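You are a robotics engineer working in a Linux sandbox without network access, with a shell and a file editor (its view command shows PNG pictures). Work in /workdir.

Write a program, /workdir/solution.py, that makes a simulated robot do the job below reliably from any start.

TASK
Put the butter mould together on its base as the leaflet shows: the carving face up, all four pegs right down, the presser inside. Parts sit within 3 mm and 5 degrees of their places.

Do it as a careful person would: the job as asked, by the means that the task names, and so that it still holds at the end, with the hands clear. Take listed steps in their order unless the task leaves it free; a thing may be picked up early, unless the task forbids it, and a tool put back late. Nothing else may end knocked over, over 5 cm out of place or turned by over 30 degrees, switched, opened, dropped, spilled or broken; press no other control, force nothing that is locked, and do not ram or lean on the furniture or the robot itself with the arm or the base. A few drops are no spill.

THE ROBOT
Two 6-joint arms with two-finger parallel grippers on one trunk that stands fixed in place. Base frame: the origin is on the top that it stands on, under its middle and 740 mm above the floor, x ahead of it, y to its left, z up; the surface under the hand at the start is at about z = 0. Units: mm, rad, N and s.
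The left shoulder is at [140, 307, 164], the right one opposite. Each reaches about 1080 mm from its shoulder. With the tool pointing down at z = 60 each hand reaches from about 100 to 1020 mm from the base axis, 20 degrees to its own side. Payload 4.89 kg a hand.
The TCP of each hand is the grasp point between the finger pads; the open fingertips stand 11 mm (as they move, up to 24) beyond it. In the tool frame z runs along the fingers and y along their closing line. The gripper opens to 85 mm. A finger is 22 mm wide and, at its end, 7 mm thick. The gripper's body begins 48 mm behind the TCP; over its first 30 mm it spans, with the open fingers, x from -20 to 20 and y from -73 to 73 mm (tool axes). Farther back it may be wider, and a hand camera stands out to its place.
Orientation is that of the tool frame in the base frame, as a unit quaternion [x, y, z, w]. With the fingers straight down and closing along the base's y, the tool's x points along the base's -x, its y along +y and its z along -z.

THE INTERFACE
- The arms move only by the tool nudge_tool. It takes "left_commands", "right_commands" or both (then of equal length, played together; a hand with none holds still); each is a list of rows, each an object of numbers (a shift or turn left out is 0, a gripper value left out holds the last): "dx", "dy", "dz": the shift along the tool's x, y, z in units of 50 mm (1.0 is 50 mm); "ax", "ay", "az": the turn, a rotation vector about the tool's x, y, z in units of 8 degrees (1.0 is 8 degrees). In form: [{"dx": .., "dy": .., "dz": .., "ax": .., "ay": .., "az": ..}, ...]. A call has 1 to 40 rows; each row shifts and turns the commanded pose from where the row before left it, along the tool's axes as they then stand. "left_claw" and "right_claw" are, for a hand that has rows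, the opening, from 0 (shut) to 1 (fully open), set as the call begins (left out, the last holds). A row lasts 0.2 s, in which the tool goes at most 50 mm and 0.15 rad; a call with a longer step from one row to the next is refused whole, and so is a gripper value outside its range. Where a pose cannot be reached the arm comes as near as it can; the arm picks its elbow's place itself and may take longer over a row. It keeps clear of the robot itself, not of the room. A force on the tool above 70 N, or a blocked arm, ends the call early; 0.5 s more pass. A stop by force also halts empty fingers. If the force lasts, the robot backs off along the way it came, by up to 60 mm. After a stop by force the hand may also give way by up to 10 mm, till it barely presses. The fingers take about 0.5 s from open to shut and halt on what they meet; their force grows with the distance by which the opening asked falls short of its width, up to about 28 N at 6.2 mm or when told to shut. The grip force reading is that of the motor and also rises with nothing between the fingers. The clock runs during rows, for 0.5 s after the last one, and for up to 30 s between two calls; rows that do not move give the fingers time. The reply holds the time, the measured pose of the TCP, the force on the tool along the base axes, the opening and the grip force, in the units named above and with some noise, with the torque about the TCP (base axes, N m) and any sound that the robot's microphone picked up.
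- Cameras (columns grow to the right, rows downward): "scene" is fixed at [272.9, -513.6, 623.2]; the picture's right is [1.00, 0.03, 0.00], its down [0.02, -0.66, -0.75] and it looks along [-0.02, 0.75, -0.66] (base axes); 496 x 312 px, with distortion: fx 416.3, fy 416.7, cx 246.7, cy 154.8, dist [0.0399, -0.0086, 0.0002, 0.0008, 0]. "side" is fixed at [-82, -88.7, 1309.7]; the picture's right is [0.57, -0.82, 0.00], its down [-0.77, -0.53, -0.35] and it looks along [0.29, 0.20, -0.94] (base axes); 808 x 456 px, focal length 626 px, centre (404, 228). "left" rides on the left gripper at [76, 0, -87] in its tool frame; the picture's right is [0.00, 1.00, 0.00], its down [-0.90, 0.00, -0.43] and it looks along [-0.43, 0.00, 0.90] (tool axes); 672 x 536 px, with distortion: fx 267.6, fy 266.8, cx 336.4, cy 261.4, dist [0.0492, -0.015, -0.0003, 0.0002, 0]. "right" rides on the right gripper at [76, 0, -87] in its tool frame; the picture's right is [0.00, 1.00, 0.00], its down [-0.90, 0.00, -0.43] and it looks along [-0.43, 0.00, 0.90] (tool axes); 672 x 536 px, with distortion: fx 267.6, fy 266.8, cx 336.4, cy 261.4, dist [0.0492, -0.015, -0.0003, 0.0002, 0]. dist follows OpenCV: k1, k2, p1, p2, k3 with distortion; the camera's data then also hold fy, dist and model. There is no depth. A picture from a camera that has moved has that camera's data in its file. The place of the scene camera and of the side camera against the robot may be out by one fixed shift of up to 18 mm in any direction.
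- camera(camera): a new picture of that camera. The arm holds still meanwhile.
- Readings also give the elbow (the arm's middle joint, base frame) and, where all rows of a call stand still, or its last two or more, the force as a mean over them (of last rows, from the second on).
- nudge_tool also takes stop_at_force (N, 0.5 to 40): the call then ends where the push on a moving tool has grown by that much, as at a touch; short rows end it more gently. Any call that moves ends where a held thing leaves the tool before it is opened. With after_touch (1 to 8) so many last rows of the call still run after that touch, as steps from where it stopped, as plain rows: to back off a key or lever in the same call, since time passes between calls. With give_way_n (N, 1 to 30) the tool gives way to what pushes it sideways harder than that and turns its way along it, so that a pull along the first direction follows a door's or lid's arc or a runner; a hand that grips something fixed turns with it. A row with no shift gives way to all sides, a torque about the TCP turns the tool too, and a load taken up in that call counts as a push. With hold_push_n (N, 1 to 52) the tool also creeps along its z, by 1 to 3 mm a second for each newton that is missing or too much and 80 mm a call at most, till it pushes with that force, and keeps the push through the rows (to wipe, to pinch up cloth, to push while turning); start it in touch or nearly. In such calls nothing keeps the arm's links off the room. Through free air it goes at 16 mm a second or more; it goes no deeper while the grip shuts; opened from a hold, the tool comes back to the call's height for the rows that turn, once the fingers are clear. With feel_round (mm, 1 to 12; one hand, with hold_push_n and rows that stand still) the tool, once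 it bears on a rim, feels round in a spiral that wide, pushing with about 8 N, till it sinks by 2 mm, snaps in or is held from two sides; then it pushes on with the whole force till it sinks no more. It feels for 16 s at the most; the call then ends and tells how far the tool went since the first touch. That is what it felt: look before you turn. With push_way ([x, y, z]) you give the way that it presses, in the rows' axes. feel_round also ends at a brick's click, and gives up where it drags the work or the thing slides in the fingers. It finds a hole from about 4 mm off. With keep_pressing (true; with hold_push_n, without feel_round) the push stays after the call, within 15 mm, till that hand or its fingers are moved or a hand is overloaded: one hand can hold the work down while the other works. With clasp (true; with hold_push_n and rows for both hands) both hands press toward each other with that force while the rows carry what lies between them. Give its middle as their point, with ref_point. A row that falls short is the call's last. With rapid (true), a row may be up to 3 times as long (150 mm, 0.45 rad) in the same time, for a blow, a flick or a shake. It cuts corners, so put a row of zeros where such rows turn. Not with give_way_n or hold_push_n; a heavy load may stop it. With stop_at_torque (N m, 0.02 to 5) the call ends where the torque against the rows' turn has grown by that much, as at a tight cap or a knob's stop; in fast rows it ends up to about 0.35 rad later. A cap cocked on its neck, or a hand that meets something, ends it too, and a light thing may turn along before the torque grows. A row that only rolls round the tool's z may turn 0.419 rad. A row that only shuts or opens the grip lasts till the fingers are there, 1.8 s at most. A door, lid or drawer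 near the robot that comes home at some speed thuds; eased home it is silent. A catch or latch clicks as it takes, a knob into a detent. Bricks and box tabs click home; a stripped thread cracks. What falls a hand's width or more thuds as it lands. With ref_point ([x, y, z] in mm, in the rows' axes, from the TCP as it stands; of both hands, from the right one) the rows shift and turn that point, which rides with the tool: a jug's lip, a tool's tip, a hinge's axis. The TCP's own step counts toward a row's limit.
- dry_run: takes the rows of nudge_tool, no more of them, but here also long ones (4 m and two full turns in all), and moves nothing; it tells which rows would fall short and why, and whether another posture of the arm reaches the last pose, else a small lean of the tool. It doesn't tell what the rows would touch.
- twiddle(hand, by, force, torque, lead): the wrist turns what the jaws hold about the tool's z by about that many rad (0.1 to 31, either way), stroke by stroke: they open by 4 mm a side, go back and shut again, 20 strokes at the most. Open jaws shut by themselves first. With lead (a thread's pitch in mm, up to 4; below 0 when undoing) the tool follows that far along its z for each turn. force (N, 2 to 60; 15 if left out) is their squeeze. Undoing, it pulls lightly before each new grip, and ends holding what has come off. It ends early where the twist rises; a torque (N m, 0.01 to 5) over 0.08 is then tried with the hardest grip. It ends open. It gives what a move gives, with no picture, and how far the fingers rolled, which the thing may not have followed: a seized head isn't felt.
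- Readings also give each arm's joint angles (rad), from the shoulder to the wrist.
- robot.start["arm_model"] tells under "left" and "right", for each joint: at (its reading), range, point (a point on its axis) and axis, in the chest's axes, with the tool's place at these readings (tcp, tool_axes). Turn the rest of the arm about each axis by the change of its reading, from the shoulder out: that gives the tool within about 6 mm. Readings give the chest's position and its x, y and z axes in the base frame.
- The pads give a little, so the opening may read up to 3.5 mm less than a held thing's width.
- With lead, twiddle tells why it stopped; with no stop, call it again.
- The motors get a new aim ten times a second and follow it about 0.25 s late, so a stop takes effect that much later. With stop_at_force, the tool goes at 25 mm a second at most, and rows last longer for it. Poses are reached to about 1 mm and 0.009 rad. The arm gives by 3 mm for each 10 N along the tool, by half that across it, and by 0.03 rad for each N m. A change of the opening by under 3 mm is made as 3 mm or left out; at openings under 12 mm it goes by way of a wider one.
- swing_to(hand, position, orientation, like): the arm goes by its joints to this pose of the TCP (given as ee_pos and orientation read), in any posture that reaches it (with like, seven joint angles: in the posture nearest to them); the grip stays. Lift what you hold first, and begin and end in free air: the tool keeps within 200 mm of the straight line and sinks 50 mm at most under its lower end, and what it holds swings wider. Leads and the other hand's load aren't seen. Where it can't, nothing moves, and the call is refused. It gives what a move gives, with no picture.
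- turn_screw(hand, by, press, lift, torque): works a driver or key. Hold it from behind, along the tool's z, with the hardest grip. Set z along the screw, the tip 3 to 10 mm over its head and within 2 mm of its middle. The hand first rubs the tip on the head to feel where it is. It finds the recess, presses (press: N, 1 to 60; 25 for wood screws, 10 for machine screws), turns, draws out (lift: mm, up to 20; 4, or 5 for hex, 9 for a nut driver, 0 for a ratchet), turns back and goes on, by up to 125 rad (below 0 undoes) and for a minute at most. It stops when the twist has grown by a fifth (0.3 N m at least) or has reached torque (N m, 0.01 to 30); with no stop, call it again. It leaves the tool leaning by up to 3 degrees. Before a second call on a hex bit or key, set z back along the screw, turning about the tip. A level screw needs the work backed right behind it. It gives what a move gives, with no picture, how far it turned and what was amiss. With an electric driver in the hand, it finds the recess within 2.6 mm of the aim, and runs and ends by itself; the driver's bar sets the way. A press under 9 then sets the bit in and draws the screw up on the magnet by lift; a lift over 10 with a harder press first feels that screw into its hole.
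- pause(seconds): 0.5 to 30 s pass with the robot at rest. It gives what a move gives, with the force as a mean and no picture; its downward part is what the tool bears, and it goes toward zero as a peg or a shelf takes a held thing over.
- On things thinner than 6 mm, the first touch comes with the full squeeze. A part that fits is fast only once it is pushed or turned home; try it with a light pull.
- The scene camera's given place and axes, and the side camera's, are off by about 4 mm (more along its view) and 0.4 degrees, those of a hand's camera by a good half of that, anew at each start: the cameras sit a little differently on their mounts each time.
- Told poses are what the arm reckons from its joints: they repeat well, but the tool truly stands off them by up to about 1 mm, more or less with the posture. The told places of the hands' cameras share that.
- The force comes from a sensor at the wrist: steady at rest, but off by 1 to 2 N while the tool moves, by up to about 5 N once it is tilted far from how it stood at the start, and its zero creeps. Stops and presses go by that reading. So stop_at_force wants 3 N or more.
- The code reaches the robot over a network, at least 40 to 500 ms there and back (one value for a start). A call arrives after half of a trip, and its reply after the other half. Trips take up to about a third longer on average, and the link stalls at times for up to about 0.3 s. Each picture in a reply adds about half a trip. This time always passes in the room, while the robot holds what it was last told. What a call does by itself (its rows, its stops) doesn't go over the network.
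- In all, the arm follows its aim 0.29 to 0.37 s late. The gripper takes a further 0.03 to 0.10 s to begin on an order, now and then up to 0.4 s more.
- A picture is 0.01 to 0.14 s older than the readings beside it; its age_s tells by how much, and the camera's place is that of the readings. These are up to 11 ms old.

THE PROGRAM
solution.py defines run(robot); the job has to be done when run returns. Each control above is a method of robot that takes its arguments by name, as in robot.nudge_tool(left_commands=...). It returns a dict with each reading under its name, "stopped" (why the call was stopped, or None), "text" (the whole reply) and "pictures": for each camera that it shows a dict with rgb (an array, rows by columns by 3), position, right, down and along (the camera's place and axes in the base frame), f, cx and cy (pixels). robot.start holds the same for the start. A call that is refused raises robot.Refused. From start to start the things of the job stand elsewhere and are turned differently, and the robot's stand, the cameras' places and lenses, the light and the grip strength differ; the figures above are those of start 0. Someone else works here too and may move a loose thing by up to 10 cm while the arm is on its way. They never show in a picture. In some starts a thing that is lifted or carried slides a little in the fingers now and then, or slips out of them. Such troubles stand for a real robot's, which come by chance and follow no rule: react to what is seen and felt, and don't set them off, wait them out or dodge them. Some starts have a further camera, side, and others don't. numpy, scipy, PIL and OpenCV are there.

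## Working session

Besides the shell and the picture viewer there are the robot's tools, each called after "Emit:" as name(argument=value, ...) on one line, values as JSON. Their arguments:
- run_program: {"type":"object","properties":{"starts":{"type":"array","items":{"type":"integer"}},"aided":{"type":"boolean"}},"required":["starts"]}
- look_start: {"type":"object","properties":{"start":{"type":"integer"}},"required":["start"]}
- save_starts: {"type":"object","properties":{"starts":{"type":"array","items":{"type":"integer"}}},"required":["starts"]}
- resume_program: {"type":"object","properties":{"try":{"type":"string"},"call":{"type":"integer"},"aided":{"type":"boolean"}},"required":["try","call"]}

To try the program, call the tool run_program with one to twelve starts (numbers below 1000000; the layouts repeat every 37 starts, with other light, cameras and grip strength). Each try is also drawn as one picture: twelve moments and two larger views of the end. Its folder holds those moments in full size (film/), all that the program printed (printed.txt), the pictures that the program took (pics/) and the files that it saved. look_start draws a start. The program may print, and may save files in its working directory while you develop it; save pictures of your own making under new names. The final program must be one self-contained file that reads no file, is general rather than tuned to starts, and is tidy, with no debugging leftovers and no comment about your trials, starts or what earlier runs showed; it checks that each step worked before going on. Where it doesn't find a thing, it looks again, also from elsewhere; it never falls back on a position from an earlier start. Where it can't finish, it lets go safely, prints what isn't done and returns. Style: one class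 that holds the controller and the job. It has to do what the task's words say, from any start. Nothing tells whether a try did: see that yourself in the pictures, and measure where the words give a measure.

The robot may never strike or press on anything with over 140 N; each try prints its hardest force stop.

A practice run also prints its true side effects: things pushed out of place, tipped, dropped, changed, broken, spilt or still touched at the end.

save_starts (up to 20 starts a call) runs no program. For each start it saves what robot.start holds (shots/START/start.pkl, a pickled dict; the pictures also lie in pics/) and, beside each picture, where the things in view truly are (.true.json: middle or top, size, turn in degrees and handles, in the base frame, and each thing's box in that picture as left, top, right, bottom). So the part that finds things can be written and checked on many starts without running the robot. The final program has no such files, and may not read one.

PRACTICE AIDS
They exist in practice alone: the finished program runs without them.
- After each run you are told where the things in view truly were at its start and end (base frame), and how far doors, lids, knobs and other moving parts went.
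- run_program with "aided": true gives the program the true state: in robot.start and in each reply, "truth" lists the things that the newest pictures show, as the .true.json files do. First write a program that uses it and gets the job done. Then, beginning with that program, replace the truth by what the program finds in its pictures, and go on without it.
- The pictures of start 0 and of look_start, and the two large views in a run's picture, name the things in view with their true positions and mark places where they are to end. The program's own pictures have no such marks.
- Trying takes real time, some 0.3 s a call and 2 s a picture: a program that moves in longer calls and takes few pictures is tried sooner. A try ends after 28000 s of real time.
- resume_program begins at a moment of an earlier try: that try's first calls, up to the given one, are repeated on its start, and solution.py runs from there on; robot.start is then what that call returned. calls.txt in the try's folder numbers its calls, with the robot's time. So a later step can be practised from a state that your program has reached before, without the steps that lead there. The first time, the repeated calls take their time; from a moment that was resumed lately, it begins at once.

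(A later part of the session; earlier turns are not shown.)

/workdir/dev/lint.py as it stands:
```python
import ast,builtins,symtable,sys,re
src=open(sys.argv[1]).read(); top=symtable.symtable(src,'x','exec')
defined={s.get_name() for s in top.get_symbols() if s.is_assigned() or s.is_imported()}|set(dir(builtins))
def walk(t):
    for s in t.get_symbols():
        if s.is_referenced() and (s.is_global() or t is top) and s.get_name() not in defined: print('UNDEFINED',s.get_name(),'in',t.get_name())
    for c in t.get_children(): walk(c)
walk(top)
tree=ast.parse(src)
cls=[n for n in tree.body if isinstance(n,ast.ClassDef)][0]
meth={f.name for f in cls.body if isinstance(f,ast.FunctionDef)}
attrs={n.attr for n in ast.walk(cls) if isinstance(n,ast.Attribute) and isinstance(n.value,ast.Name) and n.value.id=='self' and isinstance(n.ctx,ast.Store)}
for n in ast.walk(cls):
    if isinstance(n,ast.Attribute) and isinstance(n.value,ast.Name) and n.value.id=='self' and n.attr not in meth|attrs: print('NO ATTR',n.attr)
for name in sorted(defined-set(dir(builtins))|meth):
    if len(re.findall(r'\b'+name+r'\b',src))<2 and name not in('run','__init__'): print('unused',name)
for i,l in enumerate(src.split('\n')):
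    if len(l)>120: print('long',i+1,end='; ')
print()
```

```bash
cd /workdir && ls && wc -l src/*.py && cat build.sh && cat src/c_arms.py
```

```text
a.jpg
a.png
a1.jpg
a2.jpg
b.jpg
b.png
base.png
block.png
build.sh
cases
dev
end.png
lay.py
lay0.png
lay1.png
m0.jpg
m1.jpg
mont.py
pics
presser.png
runs
shots
side.png
solution.py
src
start0
tl.py
   89 src/a_geometry.py
  214 src/b_parts.py
  219 src/c_arms.py
  225 src/d_vision.py
  212 src/e_search.py
  163 src/e_zgrasps.py
  219 src/f_motion.py
  253 src/g_seeing.py
  313 src/h_job.py
 1907 total
#!/bin/bash
# usage: build.sh [hook]
cd /workdir
cat src/[a-e]_*.py > dev/core.py
cat src/[a-z]_*.py > dev/full.py
if [ -n "$1" ]; then cat dev/full.py dev/hook_$1.py > solution.py; else cp dev/full.py solution.py; fi
python -c "import ast;ast.parse(open('solution.py').read())"
python dev/lint.py dev/full.py

# ---------------------------------------------------------------------------------------------
# The arms: kinematics and a body of capsules. The left arm is the mirror image of the right.

HANDS = ("left", "right")
OTHER = {"left": "right", "right": "left"}
MIRROR = {"left": np.array([1.0, -1.0, 1.0]), "right": np.ones(3)}
SHOULDER = np.array([60.0, -420.0, 164.0])
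UPPER_ARM, FOREARM, SIDE_STEP, WRIST_STEP, TOOL_LENGTH = 425.0, 392.0, 134.0, 100.0, 242.0
JOINT_LOW = np.array([-2.9, -1.5, 0.3, -1.0, 0.5, -3.0])
JOINT_HIGH = np.array([2.9, 1.9, 2.8, 3.6, 2.6, 3.0])
JOINT_LEVER = np.array([800.0, 800.0, 550.0, 350.0, 300.0, 130.0])
FULL_OPENING = 85.0

LINK_RADII = np.array([60, 60, 50, 55, 38, 40, 40, 40, 38, 20, 20, 15, 12.0])
GUARD_RADII = LINK_RADII + [20, 20, 22, 44, 20, 20, 20, 20, 20, 20, 20, 20, 20]
COLUMN, SHOULDER_LINK, UPPER_LINK, FORE_LINK, WRIST_LINKS, HAND_LINKS = 0, 1, 2, 4, (5, 6, 7), range(8, 13)
HAND_CAPSULES = np.array([[(0, 0, -140), (0, 0, -85)], [(80, -5, -98), (80, 5, -98)],
                          [(0, -55, -60), (0, 55, -60)], [(0, -58, -25), (0, 58, -25)],
                          [(0, -45, 5), (0, 45, 5)]], float)
MAST = np.array([[(0, 0, 100), (-190, 0, 1000)], [(0, 0, 0), (0, 0, 20)], [(-85, 0, 100), (45, 0, 100)]], float)
MAST_RADII = np.array([17.0, 50.0, 30.0])
MAST_GAPS = np.array([15, 15, 25, 50, 15, 15, 15, 15, 15, 15, 15, 15, 15])
BRACKET = box((-114, 76), 31, (88, 113))
COLLAR_RADIUS, COLLAR_HEIGHT = 101.0, 54.0
OWN_PAIRS = np.array(
    [(a, b, 45) for a in WRIST_LINKS for b in (COLUMN, SHOULDER_LINK, UPPER_LINK)]
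    + [(a, b, 35) for a in HAND_LINKS for b in (COLUMN, SHOULDER_LINK, UPPER_LINK)]
    + [(a, FORE_LINK, 15) for a in HAND_LINKS])
PARKS = grid((-0.8, -1.57, 0.0, -2.2, -2.8, 0.8, 1.6, 2.4), [-0.3], [0.65], [0.35], [np.pi / 2], [0])
TRAVEL_GAP = 15.0


def arm_body(hand, joints):
    """The tool poses and the links' end points for rows of six joint angles."""
    turn, lift, bend, wrist, swing, roll = np.atleast_2d(joints).T[:, :, None]
    out = np.hstack([np.cos(turn), np.sin(turn), 0 * turn])
    side = np.cross(UP, out)
    upper = np.sin(lift) * out + np.cos(lift) * UP
    fore = np.sin(lift + bend) * out + np.cos(lift + bend) * UP
    step = np.cos(lift + bend - wrist) * out - np.sin(lift + bend - wrist) * UP
    z = np.cos(swing) * side + np.sin(swing) * np.cross(side, step)
    x = -np.cos(roll) * step - np.sin(roll) * np.cross(z, step)
    foot = SHOULDER + 0 * out
    elbow = foot + UPPER_ARM * upper
    first = elbow + FOREARM * fore
    second = first + SIDE_STEP * side
    third = second + WRIST_STEP * step
    links = np.array([
        (foot - 160 * UP, foot + 20 * UP), (foot + 38 * side, foot + 158 * side),
        (foot + 138 * side - 40 * upper, foot + 138 * side + 400 * upper), (elbow + 27 * side, elbow + 147 * side),
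        (elbow + 7 * side + 10 * fore, first + 7 * side), (first - 13 * side, first + 127 * side),
        (second - 10 * step, second + 110 * step), (third - 20 * z, third + 100 * z)])
    mirror = MIRROR[hand]
    tools = np.tile(np.eye(4), (len(x), 1, 1))
    tools[:, :3] = np.stack([x * mirror, np.cross(z * mirror, x * mirror), z * mirror,
                             (third + TOOL_LENGTH * z) * mirror], axis=2)
    hand_links = ride(tools, HAND_CAPSULES.reshape(-1, 3)).reshape(len(x), -1, 2, 3)
    return tools, np.concatenate([links.transpose(2, 0, 1, 3) * mirror, hand_links], axis=1)


def ride(tools, points):
    """Points of the tool frame in the base frame, for each of many tool poses."""
    return points @ tools[:, :3, :3].transpose(0, 2, 1) + tools[:, None, :3, 3]


def solve_arm(hand, pose):
    """The elbow-up joint angles for a tool pose; not numbers where it is out of reach."""
    x, z, place = (pose[:3, i] * MIRROR[hand] for i in (0, 2, 3))
    wrist = place - TOOL_LENGTH * z - SHOULDER
    reach = norm(wrist[:2])
    if reach < SIDE_STEP + 15:
        return np.full(6, np.nan)
    turn = np.arctan2(wrist[1], wrist[0]) - np.arcsin(SIDE_STEP / reach)
    turn = (turn + np.pi) % (2 * np.pi) - np.pi
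    out = np.array([np.cos(turn), np.sin(turn), 0])
    side = np.cross(UP, out)
    step = np.cross(z, side)
    step /= max(norm(step), 1e-9)
    ahead, above = (wrist - WRIST_STEP * step) @ np.c_[out, UP]
    cosine = (ahead ** 2 + above ** 2 - UPPER_ARM ** 2 - FOREARM ** 2) / (2 * UPPER_ARM * FOREARM)
    if abs(cosine) > 1:
        return np.full(6, np.nan)
    bend = np.arccos(cosine)
    lift = np.arctan2(ahead, above) - np.arctan2(FOREARM * np.sin(bend), UPPER_ARM + FOREARM * cosine)
    joints = np.array([turn, lift, bend, lift + bend - np.arctan2(-step[2], step @ out),
                       np.arccos(z @ side), np.arctan2(np.cross(x, step) @ z, -x @ step)])
    return joints if np.all((JOINT_LOW < joints) & (joints < JOINT_HIGH)) else np.full(6, np.nan)


def segment_distance(first, second):
    """The distances between line segments, each given by its two end points."""
    u, v = first[..., 1, :] - first[..., 0, :], second[..., 1, :] - second[..., 0, :]
    w = first[..., 0, :] - second[..., 0, :]
    uu, uv, vv, uw, vw = ((a * b).sum(-1) for a, b in ((u, u), (u, v), (v, v), (u, w), (v, w)))
    s = np.clip((uv * vw - vv * uw) / np.maximum(uu * vv - uv * uv, 1e-6), 0, 1)
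    t = np.clip((uv * s + vw) / np.maximum(vv, 1e-6), 0, 1)
    s = np.clip((uv * t - uw) / np.maximum(uu, 1e-6), 0, 1)
    return norm(w + s[..., None] * u - t[..., None] * v, axis=-1)


def capsule_gap(first, first_radii, second, second_radii):
    """For each of many sets of capsules, the least gap to one fixed set."""
    distances = segment_distance(first[:, :, None], second[None, None])
    return (distances - first_radii[:, None] - second_radii).min((1, 2))


def tip_reach(opening):
    """How far the fingertips stand beyond the TCP."""
    return np.sqrt(57.5 ** 2 - (opening / 2 - 5.5) ** 2) - 33


def hand_balls(opening):
    """Rows of centre and radius that fill the gripper and its camera, in the tool frame."""
    tip, face = tip_reach(opening), opening / 2
    finger = np.vstack([
        grid((-8, 0, 8), [face + 3.5], [tip - 3.5], [3.5]),
        grid((-5, 5), [face + 6.5], tip - np.array([12, 22, 32]), [6.5]),
        grid((-6, 6), [face + 18], [tip - 46], [14]),
        grid((-5, 5), (32, 52), (-58, -80), [16])])
    body = [(0, 0, -70, 24), (0, 0, -110, 40), (76, 0, -98, 24), (50, 0, -105, 22), (-38, 0, -100, 20)]
    return np.vstack([finger, finger * [1, -1, 1, 1], body])


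def body_gap(hand, joints, other_joints, balls):
    """For rows of joint angles, the room left beyond what the arm must keep from the robot."""
    joints = np.atleast_2d(joints)
    tools, links = arm_body(hand, joints)
    other = arm_body(OTHER[hand], other_joints)[1][0]
    a, b, keep = OWN_PAIRS.T
    own = (segment_distance(links[:, a], links[:, b]) - LINK_RADII[a] - LINK_RADII[b] - keep).min(1)
    centres = np.repeat(ride(tools, balls[:, :3])[:, :, None], 2, axis=2)
    near = [COLUMN, SHOULDER_LINK, UPPER_LINK]
    carried = segment_distance(centres[:, :, None], links[:, None, near]) - LINK_RADII[near] - balls[:, 3:]
    lift, bend, wrist = joints[:, 1:4].T
    ahead = UPPER_ARM * np.sin(lift) + FOREARM * np.sin(lift + bend) + WRIST_STEP * np.cos(lift + bend - wrist)
    return np.min([
        own, carried.min((1, 2)) - 5, ahead - 65,
        capsule_gap(links[:, 1:], GUARD_RADII[1:], other, GUARD_RADII),
        capsule_gap(links, LINK_RADII + MAST_GAPS, MAST[:1], MAST_RADII[:1]),
        capsule_gap(centres, balls[:, 3], np.vstack([MAST[:1], other]), np.r_[MAST_RADII[:1], LINK_RADII]) - 5], axis=0)


def foot_distance(points):
    """How far points are from the mast's foot and from the collars round the arms' columns."""
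    beside = np.hypot(points[..., 0] - SHOULDER[0], np.abs(points[..., 1]) + SHOULDER[1]) - COLLAR_RADIUS
    collar = np.maximum(beside, np.abs(points[..., 2] - COLLAR_HEIGHT) - 20)
    return np.minimum(collar, norm(points - np.clip(points, *MAST[1]), axis=-1) - MAST_RADII[1])


def room_gap(hand, joints, balls, boxes):
    """For rows of joint angles, the least gap to the boxes and the robot's feet, and the height of the lowest ball."""
    tools, links = arm_body(hand, joints)
    arm = slice(SHOULDER_LINK, HAND_LINKS[0])
    shares = np.linspace(0, 1, 8)[:, None]
    spine = links[:, arm, :1] * (1 - shares) + links[:, arm, 1:] * shares
    centres = ride(tools, balls[:, :3])
    arm_gap = (box_distance(spine, boxes).min(2) - LINK_RADII[arm]).min(1)
    hand_gap = (np.minimum(box_distance(centres, boxes), foot_distance(centres)) - balls[:, 3]).min(1)
    return np.minimum(arm_gap, hand_gap), (centres[..., 2] - balls[:, 3]).min(1)


def joint_line(start, goal, step=25.0):
    count = int(np.abs(goal - start) @ JOINT_LEVER / step) + 2
    return np.linspace(start, goal, count)


def find_way(start, goal, spare):
    """Joint waypoints from start to goal along which spare(joints) stays positive, or None.

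    An end that is tight already may be left or reached by a way that gets no tighter."""
    ends = np.array([start, goal])
    slack = np.minimum(spare(ends) - 1, 0)

    def is_open(a, b):
        joints = joint_line(a, b)
        away = np.abs(joints[:, None] - ends) @ JOINT_LEVER
        return np.all(spare(joints) >= (slack * (away < 300)).min(1))

    if is_open(start, goal):
        return [start, goal]
    random = np.random.default_rng(0)
    vias = start + random.uniform(-0.2, 1.2, (300, 1)) * (goal - start)
    vias[:, 0] += random.normal(0, 0.3, len(vias))
    vias[:, 1:3] += random.normal(-0.15, 0.35, (len(vias), 2))
    vias[:, 3], vias[:, 4] = vias[:, 1] + vias[:, 2], np.pi / 2
    escapes = ends[slack < 0, None] + random.normal(0, 45, (25, 6)) / JOINT_LEVER
    vias = np.clip(np.vstack([*escapes, vias]), JOINT_LOW, JOINT_HIGH)
    nodes = np.vstack([ends, vias[spare(vias) > 10][:60 + 10 * len(escapes)]])
    lengths = np.abs(nodes[:, None] - nodes) @ JOINT_LEVER + 150
    checked = set()
    for _ in range(150):
        distance, before = dijkstra(lengths, indices=0, return_predecessors=True)
        if np.isinf(distance[1]):
            break
        chain = [1]
        while chain[0]:
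            chain.insert(0, before[chain[0]])
        for a, b in zip(chain, chain[1:]):
            if (a, b) not in checked and not is_open(nodes[a], nodes[b]):
                lengths[a, b] = lengths[b, a] = np.inf
                break
            checked.add((a, b))
        else:
            return list(nodes[chain])
    return None


def rows_along(start, poses):
    """The rows of nudge_tool that lead from one tool pose through the others.
    They are rounded to steps that the robot can play, and each makes up for the rounding of the last."""
    rows = []
    for pose in poses:
        step = inv(start) @ pose
        shift, turn = np.round(step[:3, 3], 1), np.round(turn_of(step), 3)
        start = start @ make_pose(shift, turn)
        values = np.r_[shift / 50, np.degrees(turn) / 8]
        rows.append(dict(zip(("dx", "dy", "dz", "ax", "ay", "az"), map(float, values))))
    return rows
```

```bash
cd /workdir && cat src/f_motion.py
```

```text
# ---------------------------------------------------------------------------------------------
# The controller and the job

THINGS = ["base", "peg block", "presser", "plate"] + 2 * ["side board"] + 2 * ["end board"] + 4 * ["peg"]
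ORDER = ["plate", "end board", "side board", "peg", "presser"]
TABLE, BACK_WALL, UNSEEN = box(2000, 2000, (-50, 0)), box((690, 900), 2000, 2000), box((440, 900), 2000, (0, 275))
# Views of the whole table for the right hand: x, y, z, yaw and pitch in degrees
TOUR = [(340, -380, 350, 90, 0), (330, -100, 350, 90, 10), (480, -150, 350, 170, -15),
        (230, -120, 350, 20, 0), (330, -330, 350, 0, 10), (200, -60, 380, 150, 5)]
# A part goes in with one corner first, which is then slid against the rim before the rest follows.
# Its waypoints: x and y toward that corner, height above the seat, pitch and roll in degrees.
ENTRIES = {
    "plate": [(-1.5, -1.5, 11, 1.9, 3.5), (-1.5, -1.5, 5.6, 1.9, 3.5), (1, 1, 5.6, 1.9, 3.5), (0.6, 0.6, 1.5, 0, 0)],
    "end board": [(-1.8, -1.8, 14, 0, 0), (-1.8, -1.8, 8, 3, 0), (-1.8, 0.7, 8, 3, 0), (-1.8, 0.7, 4.5, 3, 0),
                  (1.4, 0.7, 4.5, 3, 0), (1, 0.7, 1.5, 0, 0)],
    "side board": [(-1.5, -1.8, 35, 3, 0), (-1.5, -1.8, 27.5, 3, 0), (1.2, -1.8, 27.5, 3, 0), (0.6, -1.8, 22, 0, 0),
                   (0, -1.8, 8, 0, 0), (0, 0.3, 8, 0, 0), (0, 0.3, 1.5, 0, 0)],
    "peg": [(0, 0, 68, 0, 0), (0, 0, 43, 0, 0), (0, 0, 15, 0, 0)],
    "presser": [(-1.5, -1.5, 54, 2.8, 5), (-1.5, -1.5, 46.4, 2.8, 5), (1, 1, 46.4, 2.8, 5),
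                (0.6, 0.6, 42, 0, 0), (0, 0, 37, 0, 0)],
}
HOME = (0, 0, -3.5, 0, 0)
# The heights above their seats under which the mould holds these parts upright
GUIDED = {"peg": 60, "presser": 30}
# Spreads, about the tool's axes, of a part that was just gripped and of one that stayed put in the fingers
GRIPPED, HELD = np.array([0.7, 0.4, 0.3, 0.01, 0.01, 0.005]), np.array([0.2, 0.2, 0.3, 0.005, 0.006, 0.005])
# A held part slides by its weight, and it turns between the pads where it meets something.
SLIDES = [(flat_pose(0, 0, drop), HELD * [1, 1, 10, 1, 0.7, 1], FINE) for drop in np.arange(-5, 13, 2.5)]
TURNS = [(make_pose(turn=(0, sign * angle, 0)), HELD * [1.5, 1, 1.5, 1, 8, 1], FINE)
         for angle in (0.03, 0.08, 0.14, 0.2) for sign in SIGNS]
# How far a part may have slipped in the fingers, the spreads for fitting it then, and in which ways it can slip
SLIP, LOOSE = np.array([4, 0, 12, 0.1, 0.8, 0.2]), np.array([2, 0, 3, 0.05, 0.06, 0.06])
FREEDOMS = {"presser": (1, 1, 1, 1, 1, 1), "peg": (0, 0, 1, 0, 1, 0)}
SEEN, SURE = 0.6, 0.78
# The agreement under which a held part may have slipped
DOUBTS = {"plate": SURE, "end board": SEEN, "side board": SURE, "peg": 0.5, "presser": SEEN}
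TRIES, MOST_STEPS, MOST_TROUBLES = 9, 120, 24


class MouldBuilder:
    def __init__(self, robot):
        self.robot = robot
        self.state = robot.start
        self.aim = {hand: self.tool(hand) for hand in HANDS}
        self.mount = {hand: CAMERA_MOUNT.copy() for hand in HANDS}
        self.calibrated = False
        self.load = {hand: None for hand in HANDS}
        # A thing's pose is None while it is missing; its seat is its pose on the base once it is in place.
        self.things = [Record(kind=kind, pose=None, seat=None) for kind in THINGS]
        self.base, self.block = self.things[:2]
        self.leaflet = None
        # The map's cells without wooden things that have no part in the job
        self.uncluttered = 1
        links = arm_body("left", self.joints("left"))[1][0]
        self.wall = max(NEAREST_WALL, (links[:, :, 1].max(1) + LINK_RADII).max() + 20)
        # Where to look first if the present step fails, and the hand and tool pose that this step aims at
        self.focus = self.goal = None
        self.failures = {hand: [] for hand in HANDS}
        # The space under a hand that has lost its load, which is kept clear till it has been looked at
        self.drop_zone = []
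        self.reviews = 0
        self.caution = 0

    # Readings

    def tool(self, hand):
        turn = Rotation.from_quat(self.state[hand + "_orientation"]).as_rotvec()
        return make_pose(self.state[hand + "_ee_pos"], turn)

    def joints(self, hand):
        return np.delete(self.state[hand + "_joint angles"], 2)

    def opening(self, hand):
        return float(np.clip(self.state[hand + "_width"], 0, FULL_OPENING))

    def balls(self, hand):
        """The hand as it is now, with what it holds, in the tool frame."""
        load = self.load[hand]
        own = hand_balls(self.opening(hand))
        return own if load is None else np.vstack([own, part_balls(load.kind, load.grip)])

    def standing(self, *left_out):
        """The things whose places are known and that no hand holds."""
        return [thing for thing in self.things
                if thing.pose is not None and not any(thing is other for other in (*left_out, *self.load.values()))]

    def obstacles(self, *left_out):
        room = [TABLE, BACK_WALL, BRACKET, box(2000, (self.wall, 2000), 2000), *self.drop_zone]
        return room + solid_of(self.standing(*left_out)) + (solid_of([self.leaflet]) if self.leaflet else [UNSEEN])

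    def room(self, *left_out):
        """What a plan has to respect."""
        return Record(boxes=self.obstacles(*left_out), failures=self.failures,
                      leeway={hand: leeway(hand, self.joints(hand), self.obstacles()) for hand in HANDS})

    def look(self, hand):
        picture = self.robot.camera(camera=hand)["pictures"][hand]
        # The camera's axes tell how the tool is turned more finely than the readings do.
        axes = np.c_[picture["right"], picture["down"], picture["along"]] @ CAMERA_MOUNT[:3, :3].T
        tool = make_pose(self.state[hand + "_ee_pos"], Rotation.from_matrix(axes).as_rotvec())
        return prepare(Record(
            hand=hand, tool=tool, camera=tool @ self.mount[hand], rgb=np.asarray(picture["rgb"]),
            focal=np.array([picture["f"], picture.get("fy", picture["f"])]),
            centre=np.array([picture["cx"], picture["cy"]]) - 0.5, dist=picture.get("dist", np.zeros(5)),
            opening=self.opening(hand), joints={h: self.joints(h) for h in HANDS}))

    # Moving

    def lead(self, hand, poses, opening=None, **options):
        """Leads the tool through the poses, a row for each; tells whether it got to the last."""
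        if opening is not None:
            options[hand + "_claw"] = float(np.clip(opening / FULL_OPENING, 0, 1))
        for first in range(0, len(poses), 40):
            start, batch = self.aim[hand], poses[first:first + 40]
            # After a fast move the arm may need a rest to catch up with its aim.
            for rows in rows_along(start, batch), rows_along(start, 4 * [start]):
                self.state = self.robot.nudge_tool(**{hand + "_commands": rows}, **options)
                reached, stopped = self.tool(hand), self.state["stopped"] or ""
                length, angle = gap_between(batch[-1], reached)
                arrived = not stopped and length < 8 and angle < 0.04
                if arrived or stopped:
                    break
            self.aim[hand] = batch[-1] if arrived else reached
            if "on the row's line" in stopped:
                passed = [pose for a, b in zip([start, *batch], batch) for pose in straight(a, b, 0.2)]
                self.aim[hand] = min(passed, key=lambda pose: norm((pose - reached)[:3, 3]))
            self.check_loads()
            if not arrived:
                return False
        return True

    def check_loads(self):
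        for hand, part in self.load.items():
            if part is not None and self.opening(hand) < max(2.5, part.grasp.width - 6):
                self.focus = self.tool(hand)[:3, 3]
                self.drop_zone = [box(*(self.focus[:2, None] + (-40, 40)), KINDS[part.kind].height)]
                self.load[hand] = part.pose = self.goal = None
                raise RuntimeError(f"the {part.kind} slipped out of the {hand} hand")

    def glide(self, hand, poses):
        """Moves through free air, rests, and checks the reckoned aim against the readings."""
        if not self.lead(hand, poses + 2 * poses[-1:]):
            self.caution = min(self.caution + 10, 40)
            raise RuntimeError(f"the {hand} arm was stopped on its way")
        strayed = gap_between(self.aim[hand], self.tool(hand))[0] > 2.5
        self.aim[hand] = blend(self.aim[hand], self.tool(hand), 1.0 if strayed else 0.15)

    def go(self, hand, *goals, step=20.0):
        self.glide(hand, [pose for a, b in zip([self.aim[hand], *goals], goals) for pose in straight(a, b, step)])

    def grope(self, hand, goal, step, force=5.0):
        """A slow, straight move that ends at a touch; tells whether the way was free.
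        It makes up for what the arm has missed sideways so far."""
        self.aim[hand] = raised(self.tool(hand), self.aim[hand][2, 3] - self.tool(hand)[2, 3])
        return self.lead(hand, straight(self.aim[hand], goal, step), stop_at_force=force)

    def set_fingers(self, hand, opening):
        self.lead(hand, [self.aim[hand]] * 4, opening)

    def rise(self, hand):
        lacking = CRUISE_HEIGHT - bottom(placed(self.aim[hand], self.balls(hand)))
        if lacking > 2:
            self.go(hand, raised(self.aim[hand], lacking), step=15)

    def follow(self, hand, way):
        """Moves along joint waypoints in rows that are as long as is allowed."""
        poses = [self.aim[hand]]
        for a, b in zip(way, way[1:]):
            joints = joint_line(a, b, 10.0)
            tools, kept = arm_body(hand, joints)[0], 0
            for i in range(1, len(tools)):
                length, angle = gap_between(poses[-1], tools[i])
                if length > 36 or angle > 0.1 or np.abs(joints[i] - joints[kept]).max() > 0.12 or i == len(tools) - 1:
                    poses += straight(poses[-1], tools[i], 49)
                    kept = i
            poses.append(poses[-1])
        self.glide(hand, poses[1:])

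    def way_to(self, hand, goal, other_joints):
        """A way for the arm that stays at cruising height and clear of everything."""
        balls, boxes = self.balls(hand), self.obstacles()

        def spare(joints):
            gap, lowest = room_gap(hand, joints, balls, boxes)
            body = body_gap(hand, joints, other_joints, balls) - self.caution
            return np.min([body, gap - TRAVEL_GAP, lowest - CRUISE_HEIGHT + 5], axis=0)

        return find_way(self.joints(hand), goal, spare)

    def park(self, hand):
        ways = (self.way_to(hand, joints, self.joints(OTHER[hand])) for joints in self.room().leeway[hand].parks)
        way = next(filter(None, ways), None)
        if way:
            self.follow(hand, way)

    def travel(self, hand, path):
        """Brings the tool to the last pose of a path; tells whether there was a way.
        The other arm, if it is empty, first makes room for the whole path."""
        other, balls, room = OTHER[hand], self.balls(hand), self.room()
        needed = np.array([solve_arm(hand, pose) for pose in path])
        if np.isnan(needed).any() or room_gap(hand, needed[-1], balls, room.boxes)[0] < 0:
            return False
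        rests = [self.joints(other), *([] if self.load[other] else room.leeway[other].parks)]
        gaps = np.array([body_gap(hand, needed, rest, balls).min() for rest in rests])
        for index in np.argsort(-np.minimum(gaps, 10 + self.caution), kind="stable")[:np.sum(gaps > -2)]:
            aside = self.way_to(other, rests[index], self.joints(hand)) if index else []
            way = None if aside is None else self.way_to(hand, needed[-1], rests[index])
            if way:
                if aside:
                    self.follow(other, aside)
                self.follow(hand, way)
                return True
        return False

    def go_to(self, hand, path):
        if not self.travel(hand, path):
            raise RuntimeError(f"the {hand} arm finds no way")
```

```bash
cd /workdir && cat src/g_seeing.py
```

```text
    # Finding and measuring

    def seated(self):
        return [thing for thing in self.things if thing.seat is not None]

    def free_seats(self, kind, *left_out):
        """The places on the base that still wait for a part of this kind."""
        taken = [part.pose for part in self.standing(*left_out) if part.kind == kind and part.seat is not None]
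        places = [self.base.pose @ seat for seat in seats(kind)] if kind in ORDER else []
        return [place for place in places if all(gap_between(place, pose)[0] > 15 for pose in taken)]

    def pegged(self, part):
        """Whether a seated part is locked in by a peg, so that it can't have left its place."""
        return part.seat is not None and part.kind in ORDER[:3] and any(
            peg.kind == "peg" and gap_between(peg.pose, part.pose)[0] < 80 for peg in self.seated())

    def note_seat(self, part):
        """Decides by its measured pose whether a part sits in one of its places."""
        pegged, part.seat = self.pegged(part), None
        for place in self.free_seats(part.kind, part):
            beside, above, lean = misfit(part.kind, place, part.pose)
            if pegged or beside < 6 and above < KINDS[part.kind].slack + 1 and lean < 0.08:
                part.seat = inv(self.base.pose) @ part.pose

    def move_base(self, pose):
        self.base.pose = pose
        for part in self.seated():
            part.pose = pose @ part.seat

    def refit(self, views, thing):
        """Fits a thing where it is thought to be, and a little farther along its length."""
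        others, spreads = self.standing(thing), STANDING if thing.seat is None else SEATED
        fit = fit_thing(views, thing.kind, thing.pose, others, spreads=spreads)
        if thing.kind == "peg":
            shifts = [] if thing.seat is None or len(views) == 1 else [(0, 0, 5), (0, 0, 10)]
        else:
            shifts = [] if fit.agreement > 0.7 else [(0, 0, 0), (10, 0, 0), (-10, 0, 0)]
        return better_fit(fit, [fit_thing(views, thing.kind, thing.pose @ make_pose(shift), others,
                                          spreads=spreads, reaches=COARSE) for shift in shifts])

    def measure(self, view, thing):
        """Updates a thing's pose from a picture, which has to show it where it was expected, unless it is hidden."""
        self.focus = middle(thing)
        fit = self.refit([view], thing)
        if fit.count < 15:
            return
        if fit.agreement < (0.35 if thing.kind == "peg" else 0.45) or gap_between(fit.pose, thing.pose)[0] > 8:
            raise RuntimeError(f"the {thing.kind} isn't where it was")
        thing.pose = fit.pose
        self.move_base(self.base.pose)

    def check_neighbours(self, view, part):
        """Makes sure that the things near a part are where they were; the knuckles hide the lowest rows."""
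        view = masked(view, view.free * (np.arange(len(view.free)) < 370)[:, None])
        for thing in self.standing(part):
            if thing.kind != "peg" and not self.pegged(thing) and gap_between(thing.pose, part.pose)[0] < 220:
                fits = (fit_thing([view], thing.kind, thing.pose, self.standing(thing), reaches=reaches)
                        for reaches in (FINE, COARSE))
                if all(fit.count > 60 and fit.agreement < 0.3 for fit in fits):
                    self.focus = middle(thing)
                    raise RuntimeError(f"the {thing.kind} isn't where it was")

    def fit_load(self, view, part, changes):
        """The fits of a held part after each of these moves about the pads, given with their spreads and reaches."""
        pads = view.tool @ make_pose((0, 0, 12), (0, np.arctan2(-view.tool[2, 0], -view.tool[2, 2]), 0))
        return [fit_thing([view], part.kind, pads @ change @ inv(pads) @ part.pose, self.standing(),
                          spreads=spreads, reaches=reaches, pivot=pads) for change, spreads, reaches in changes]

    def trace_slip(self, view, fit):
        """Searches, in ever narrower rounds, for a held part that may have slipped far from this fit."""
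        freedom = np.array(FREEDOMS.get(fit.kind, (1, 0, 1, 0, 1, 0)))
        random, best = np.random.default_rng(0), fit
        for scale, reaches in (1, COARSE), (0.6, COARSE), (0.4, FINE), (0.2, FINE):
            steps = random.triangular(-scale, 0, scale, (40, 6)) * SLIP * freedom
            changes = [(make_pose(step[:3], step[3:]), HELD + LOOSE * freedom, reaches) for step in steps]
            best = max([best, *self.fit_load(view, best, changes)], key=evidence)
        gain = 12 if best.agreement > 0.85 and best.count > 100 else 30
        needed = SURE if fit.kind in GUIDED else np.clip(fit.agreement + 0.25, SEEN, SURE)
        return best if best.support > fit.support + gain and best.agreement > needed else fit

    def measure_load(self, hand, spreads=HELD, changes=SLIDES):
        """Takes a picture, updates from it how the part lies in the fingers, and gives the rest of the picture."""
        part, view = self.load[hand], self.look(hand)
        part.pose = view.tool @ part.grip
        near = masked(view, unblocked(view, 190))
        fit, *rivals = self.fit_load(near, part, [(np.eye(4), spreads, NARROW), *changes])
        fit = better_fit(fit, rivals)
        if changes and fit.agreement < DOUBTS[part.kind]:
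            fit = self.trace_slip(near, fit)
        if fit.agreement > 0.45:
            part.pose, part.grip = fit.pose, inv(view.tool) @ fit.pose
        for pose, half in solid_of([part]):
            blank(view, view.free, carry(pose, half * grid(SIGNS, SIGNS, SIGNS)))
        return view

    def viewers(self):
        """The hands that can go and look: one that holds something has to stay over the table, so it goes itself."""
        return [hand for hand in HANDS if self.load[hand]] or HANDS

    def look_about(self, hand):
        return self.measure_load(hand) if self.load[hand] else self.look(hand)

    def tour(self):
        """Pictures of the whole table."""
        views = []
        for hand in self.viewers():
            if not self.load[hand]:
                self.set_fingers(hand, FULL_OPENING)
            self.park(OTHER[hand])
            side = MIRROR[hand][1]
            for x, y, z, yaw, pitch in TOUR:
                self.travel(hand, [tool_down(x, side * y, z, side * np.radians(yaw), np.radians(pitch))])
                views.append(self.look_about(hand))
        return views

    def look_round(self, place):
        """Pictures of a place from all sides, other ones each time, with the fingers beside it."""
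        views = []
        for yaw in np.arange(6) * np.pi / 3 + 0.4 * self.reviews % 1:
            hands = sorted(self.viewers(), key=lambda hand: norm(self.tool(hand)[:3, 3] - place))
            for height, hand in itertools.product((210, 330), hands):
                if self.travel(hand, [flat_pose(*place[:2], 0, yaw) @ tool_down(20, 0.7 * height, height)]):
                    views.append(self.look_about(hand))
                    break
        return views

    def confirm(self, views, thing):
        """Updates a thing from the pictures; false if they ought to show it there and don't."""
        if thing.pose is None:
            return False
        fit = self.refit(views, thing)
        if fit.count > 100 and fit.agreement > SEEN:
            thing.pose = fit.pose
            self.note_seat(thing)
        stored = upright_peg(thing) and thing.seat is None
        if fit.count <= (300 if stored else 100) or self.pegged(thing):
            return True
        shaded = stored or (fit.count <= 300 if thing.seat is None else thing.kind in ORDER[:2])
        return fit.agreement > (0.4 if shaded else SEEN)

    def find_base(self, views, wood):
        if not self.confirm(views, self.base):
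            pose, earlier = likely_poses(wood, "base", np.eye(4), 1)[0][1], self.base.pose
            if earlier is not None:
                pose = min((pose @ turn for turn in alike("base")), key=lambda pose: gap_between(pose, earlier)[1])
            riders = [Record(kind=part.kind, pose=pose @ part.seat) for part in self.seated()]
            fit = fit_thing(views, "base", pose, riders, reaches=COARSE, mounts=None if self.calibrated else self.mount)
            if fit.agreement < 0.5:
                raise RuntimeError("the base isn't in sight")
            self.base.pose = fit.pose
        self.move_base(self.base.pose)

    def register(self, views):
        """Evens out the arms' small errors between pictures that show the base well."""
        for view in views:
            fit = fit_thing([view], "base", self.base.pose, self.standing(self.base), spreads=SEATED / STEADY)
            if fit.count > 150 and fit.agreement > SEEN:
                view.camera = self.base.pose @ inv(fit.pose) @ view.camera

    def guesses(self, views, wood, kind, place):
        """Sets of scored poses in which a thing may be, the likelier ones first, each with how to fit them."""
        if kind == "peg" and self.block.pose is not None:
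            holes = [self.block.pose @ hole for hole in BLOCK_HOLES]
            others = [thing.pose for thing in self.standing() if thing.kind == kind]
            yield [(0.8, hole) for hole in holes if all(gap_between(hole, pose)[0] > 10 for pose in others)], {}
        for stance in KINDS[kind].stances:
            yield likely_poses(wood, kind, resting(kind, np.radians((*stance, 0))), 4), {}
        yield [(0.8, pose) for pose in self.free_seats(kind)], dict(spreads=SEATED)
        if place is not None and kind in ORDER:
            poses = tumbled_poses(views, kind, place, self.standing(), self.leaflet)
            yield [(0.7, pose) for pose in poses], dict(spreads=LEANING, reaches=COARSE)

    def search(self, views, wood, kind, place):
        """The best fit for a missing thing of this kind."""
        best = Record(kind=None, agreement=0, merit=-np.inf)
        solids = [TABLE] + ([] if kind in ("peg", "peg block") else solid_of(self.standing()))
        for poses, options in self.guesses(views, wood, kind, place):
            for score, pose in poses:
                fit = fit_thing(views, kind, pose, self.standing(), **options)
                sunk = box_distance(part_balls(kind, fit.pose)[:, :3], solids).min() < -5
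                if sunk or options.get("spreads") is LEANING and fit.count < 400:
                    fit.agreement = 0
                fit.merit = fit.agreement + score / 2
                best = max(best, fit, key=lambda fit: fit.merit)
            if best.agreement > (SEEN if upright_peg(best) else SURE):
                break
        if kind == "plate":
            faces = [best.pose, best.pose @ upended(kind)]
            carved = [fit_thing(views, "carving", pose, [*self.standing(), Record(kind=kind, pose=backed(pose, 1))],
                                spreads=SEATED / 10, reaches=NARROW).agreement for pose in faces]
            best.pose = faces[np.argmax(carved if max(carved) > 0.35 else [-pose[2, 2] for pose in faces])]
        return best

    def take_stock(self, views, place=None):
        """Checks the known things against pictures of the table or of a place, and searches for the
        missing ones. Gives the likeliest place of one that isn't found, else None."""
        wood, hints, self.drop_zone = wood_map(views, self.leaflet) * self.uncluttered, [], []
        self.find_base(views, wood)
        if place is not None:
            self.register(views)
            wood *= norm(plane(MAP_X, MAP_Y)[..., :2] - place[:2], axis=2) < 250
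        for thing in self.standing(self.base):
            if not self.confirm(views, thing):
                thing.pose = thing.seat = None
        erase(wood, self.standing())
        missing = [thing for thing in self.things if thing.pose is None]
        # A thing that is found may be what hid another, so each find earns the others a new search.
        while missing:
            thing = missing.pop(0)
            fit = self.search(views, wood, thing.kind, place)
            if fit.agreement > (0.5 if upright_peg(fit) else SEEN):
                thing.pose = fit.pose
                self.note_seat(thing)
                erase(wood, [thing])
                missing, hints = missing + [other for other, _ in hints], []
            else:
                hints.append((thing, middle(fit)))
        if not hints and not self.calibrated:
            erase(wood, self.standing(), 50)
            self.uncluttered = cv2.erode(np.float32(wood[0] < 0.3), None)
        return hints[0][1] if hints else None

    def survey(self):
        """Takes stock of the whole table; the first time, that also tells how the cameras sit on the hands."""
        if self.leaflet is None:
            for hand in HANDS:
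                self.go(hand, raised(self.aim[hand], max(5, TOUR[0][2] - self.aim[hand][2, 3])), step=40)
        views = self.tour()
        if self.leaflet is None or self.viewers() == HANDS:
            self.leaflet, self.wall = find_leaflet(views), max(self.wall, find_wall(views))
        hint = self.take_stock(views)
        if not self.calibrated:
            for thing, fit in zip(self.standing(), fit_things(views, self.standing(), [], mounts=self.mount)):
                thing.pose = fit.pose
            self.calibrated = True
        return hint

    def inspect(self, place):
        """Takes stock round a place; tells whether all things are known then."""
        views = self.look_round(place)
        return len(views) >= 3 and self.take_stock(views, place) is None

    def review(self):
        """Gets the hands clear and looks till all things are found: round the focus, over the whole table,
        round the likeliest place of a missing thing, and round the mould."""
        self.clear_hands()
        self.reviews += 1
        place, self.focus = self.focus, None
        if place is None or not self.inspect(place):
            hint = self.survey()
            if hint is not None and not self.inspect(hint):
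                self.inspect(middle(self.base))
```

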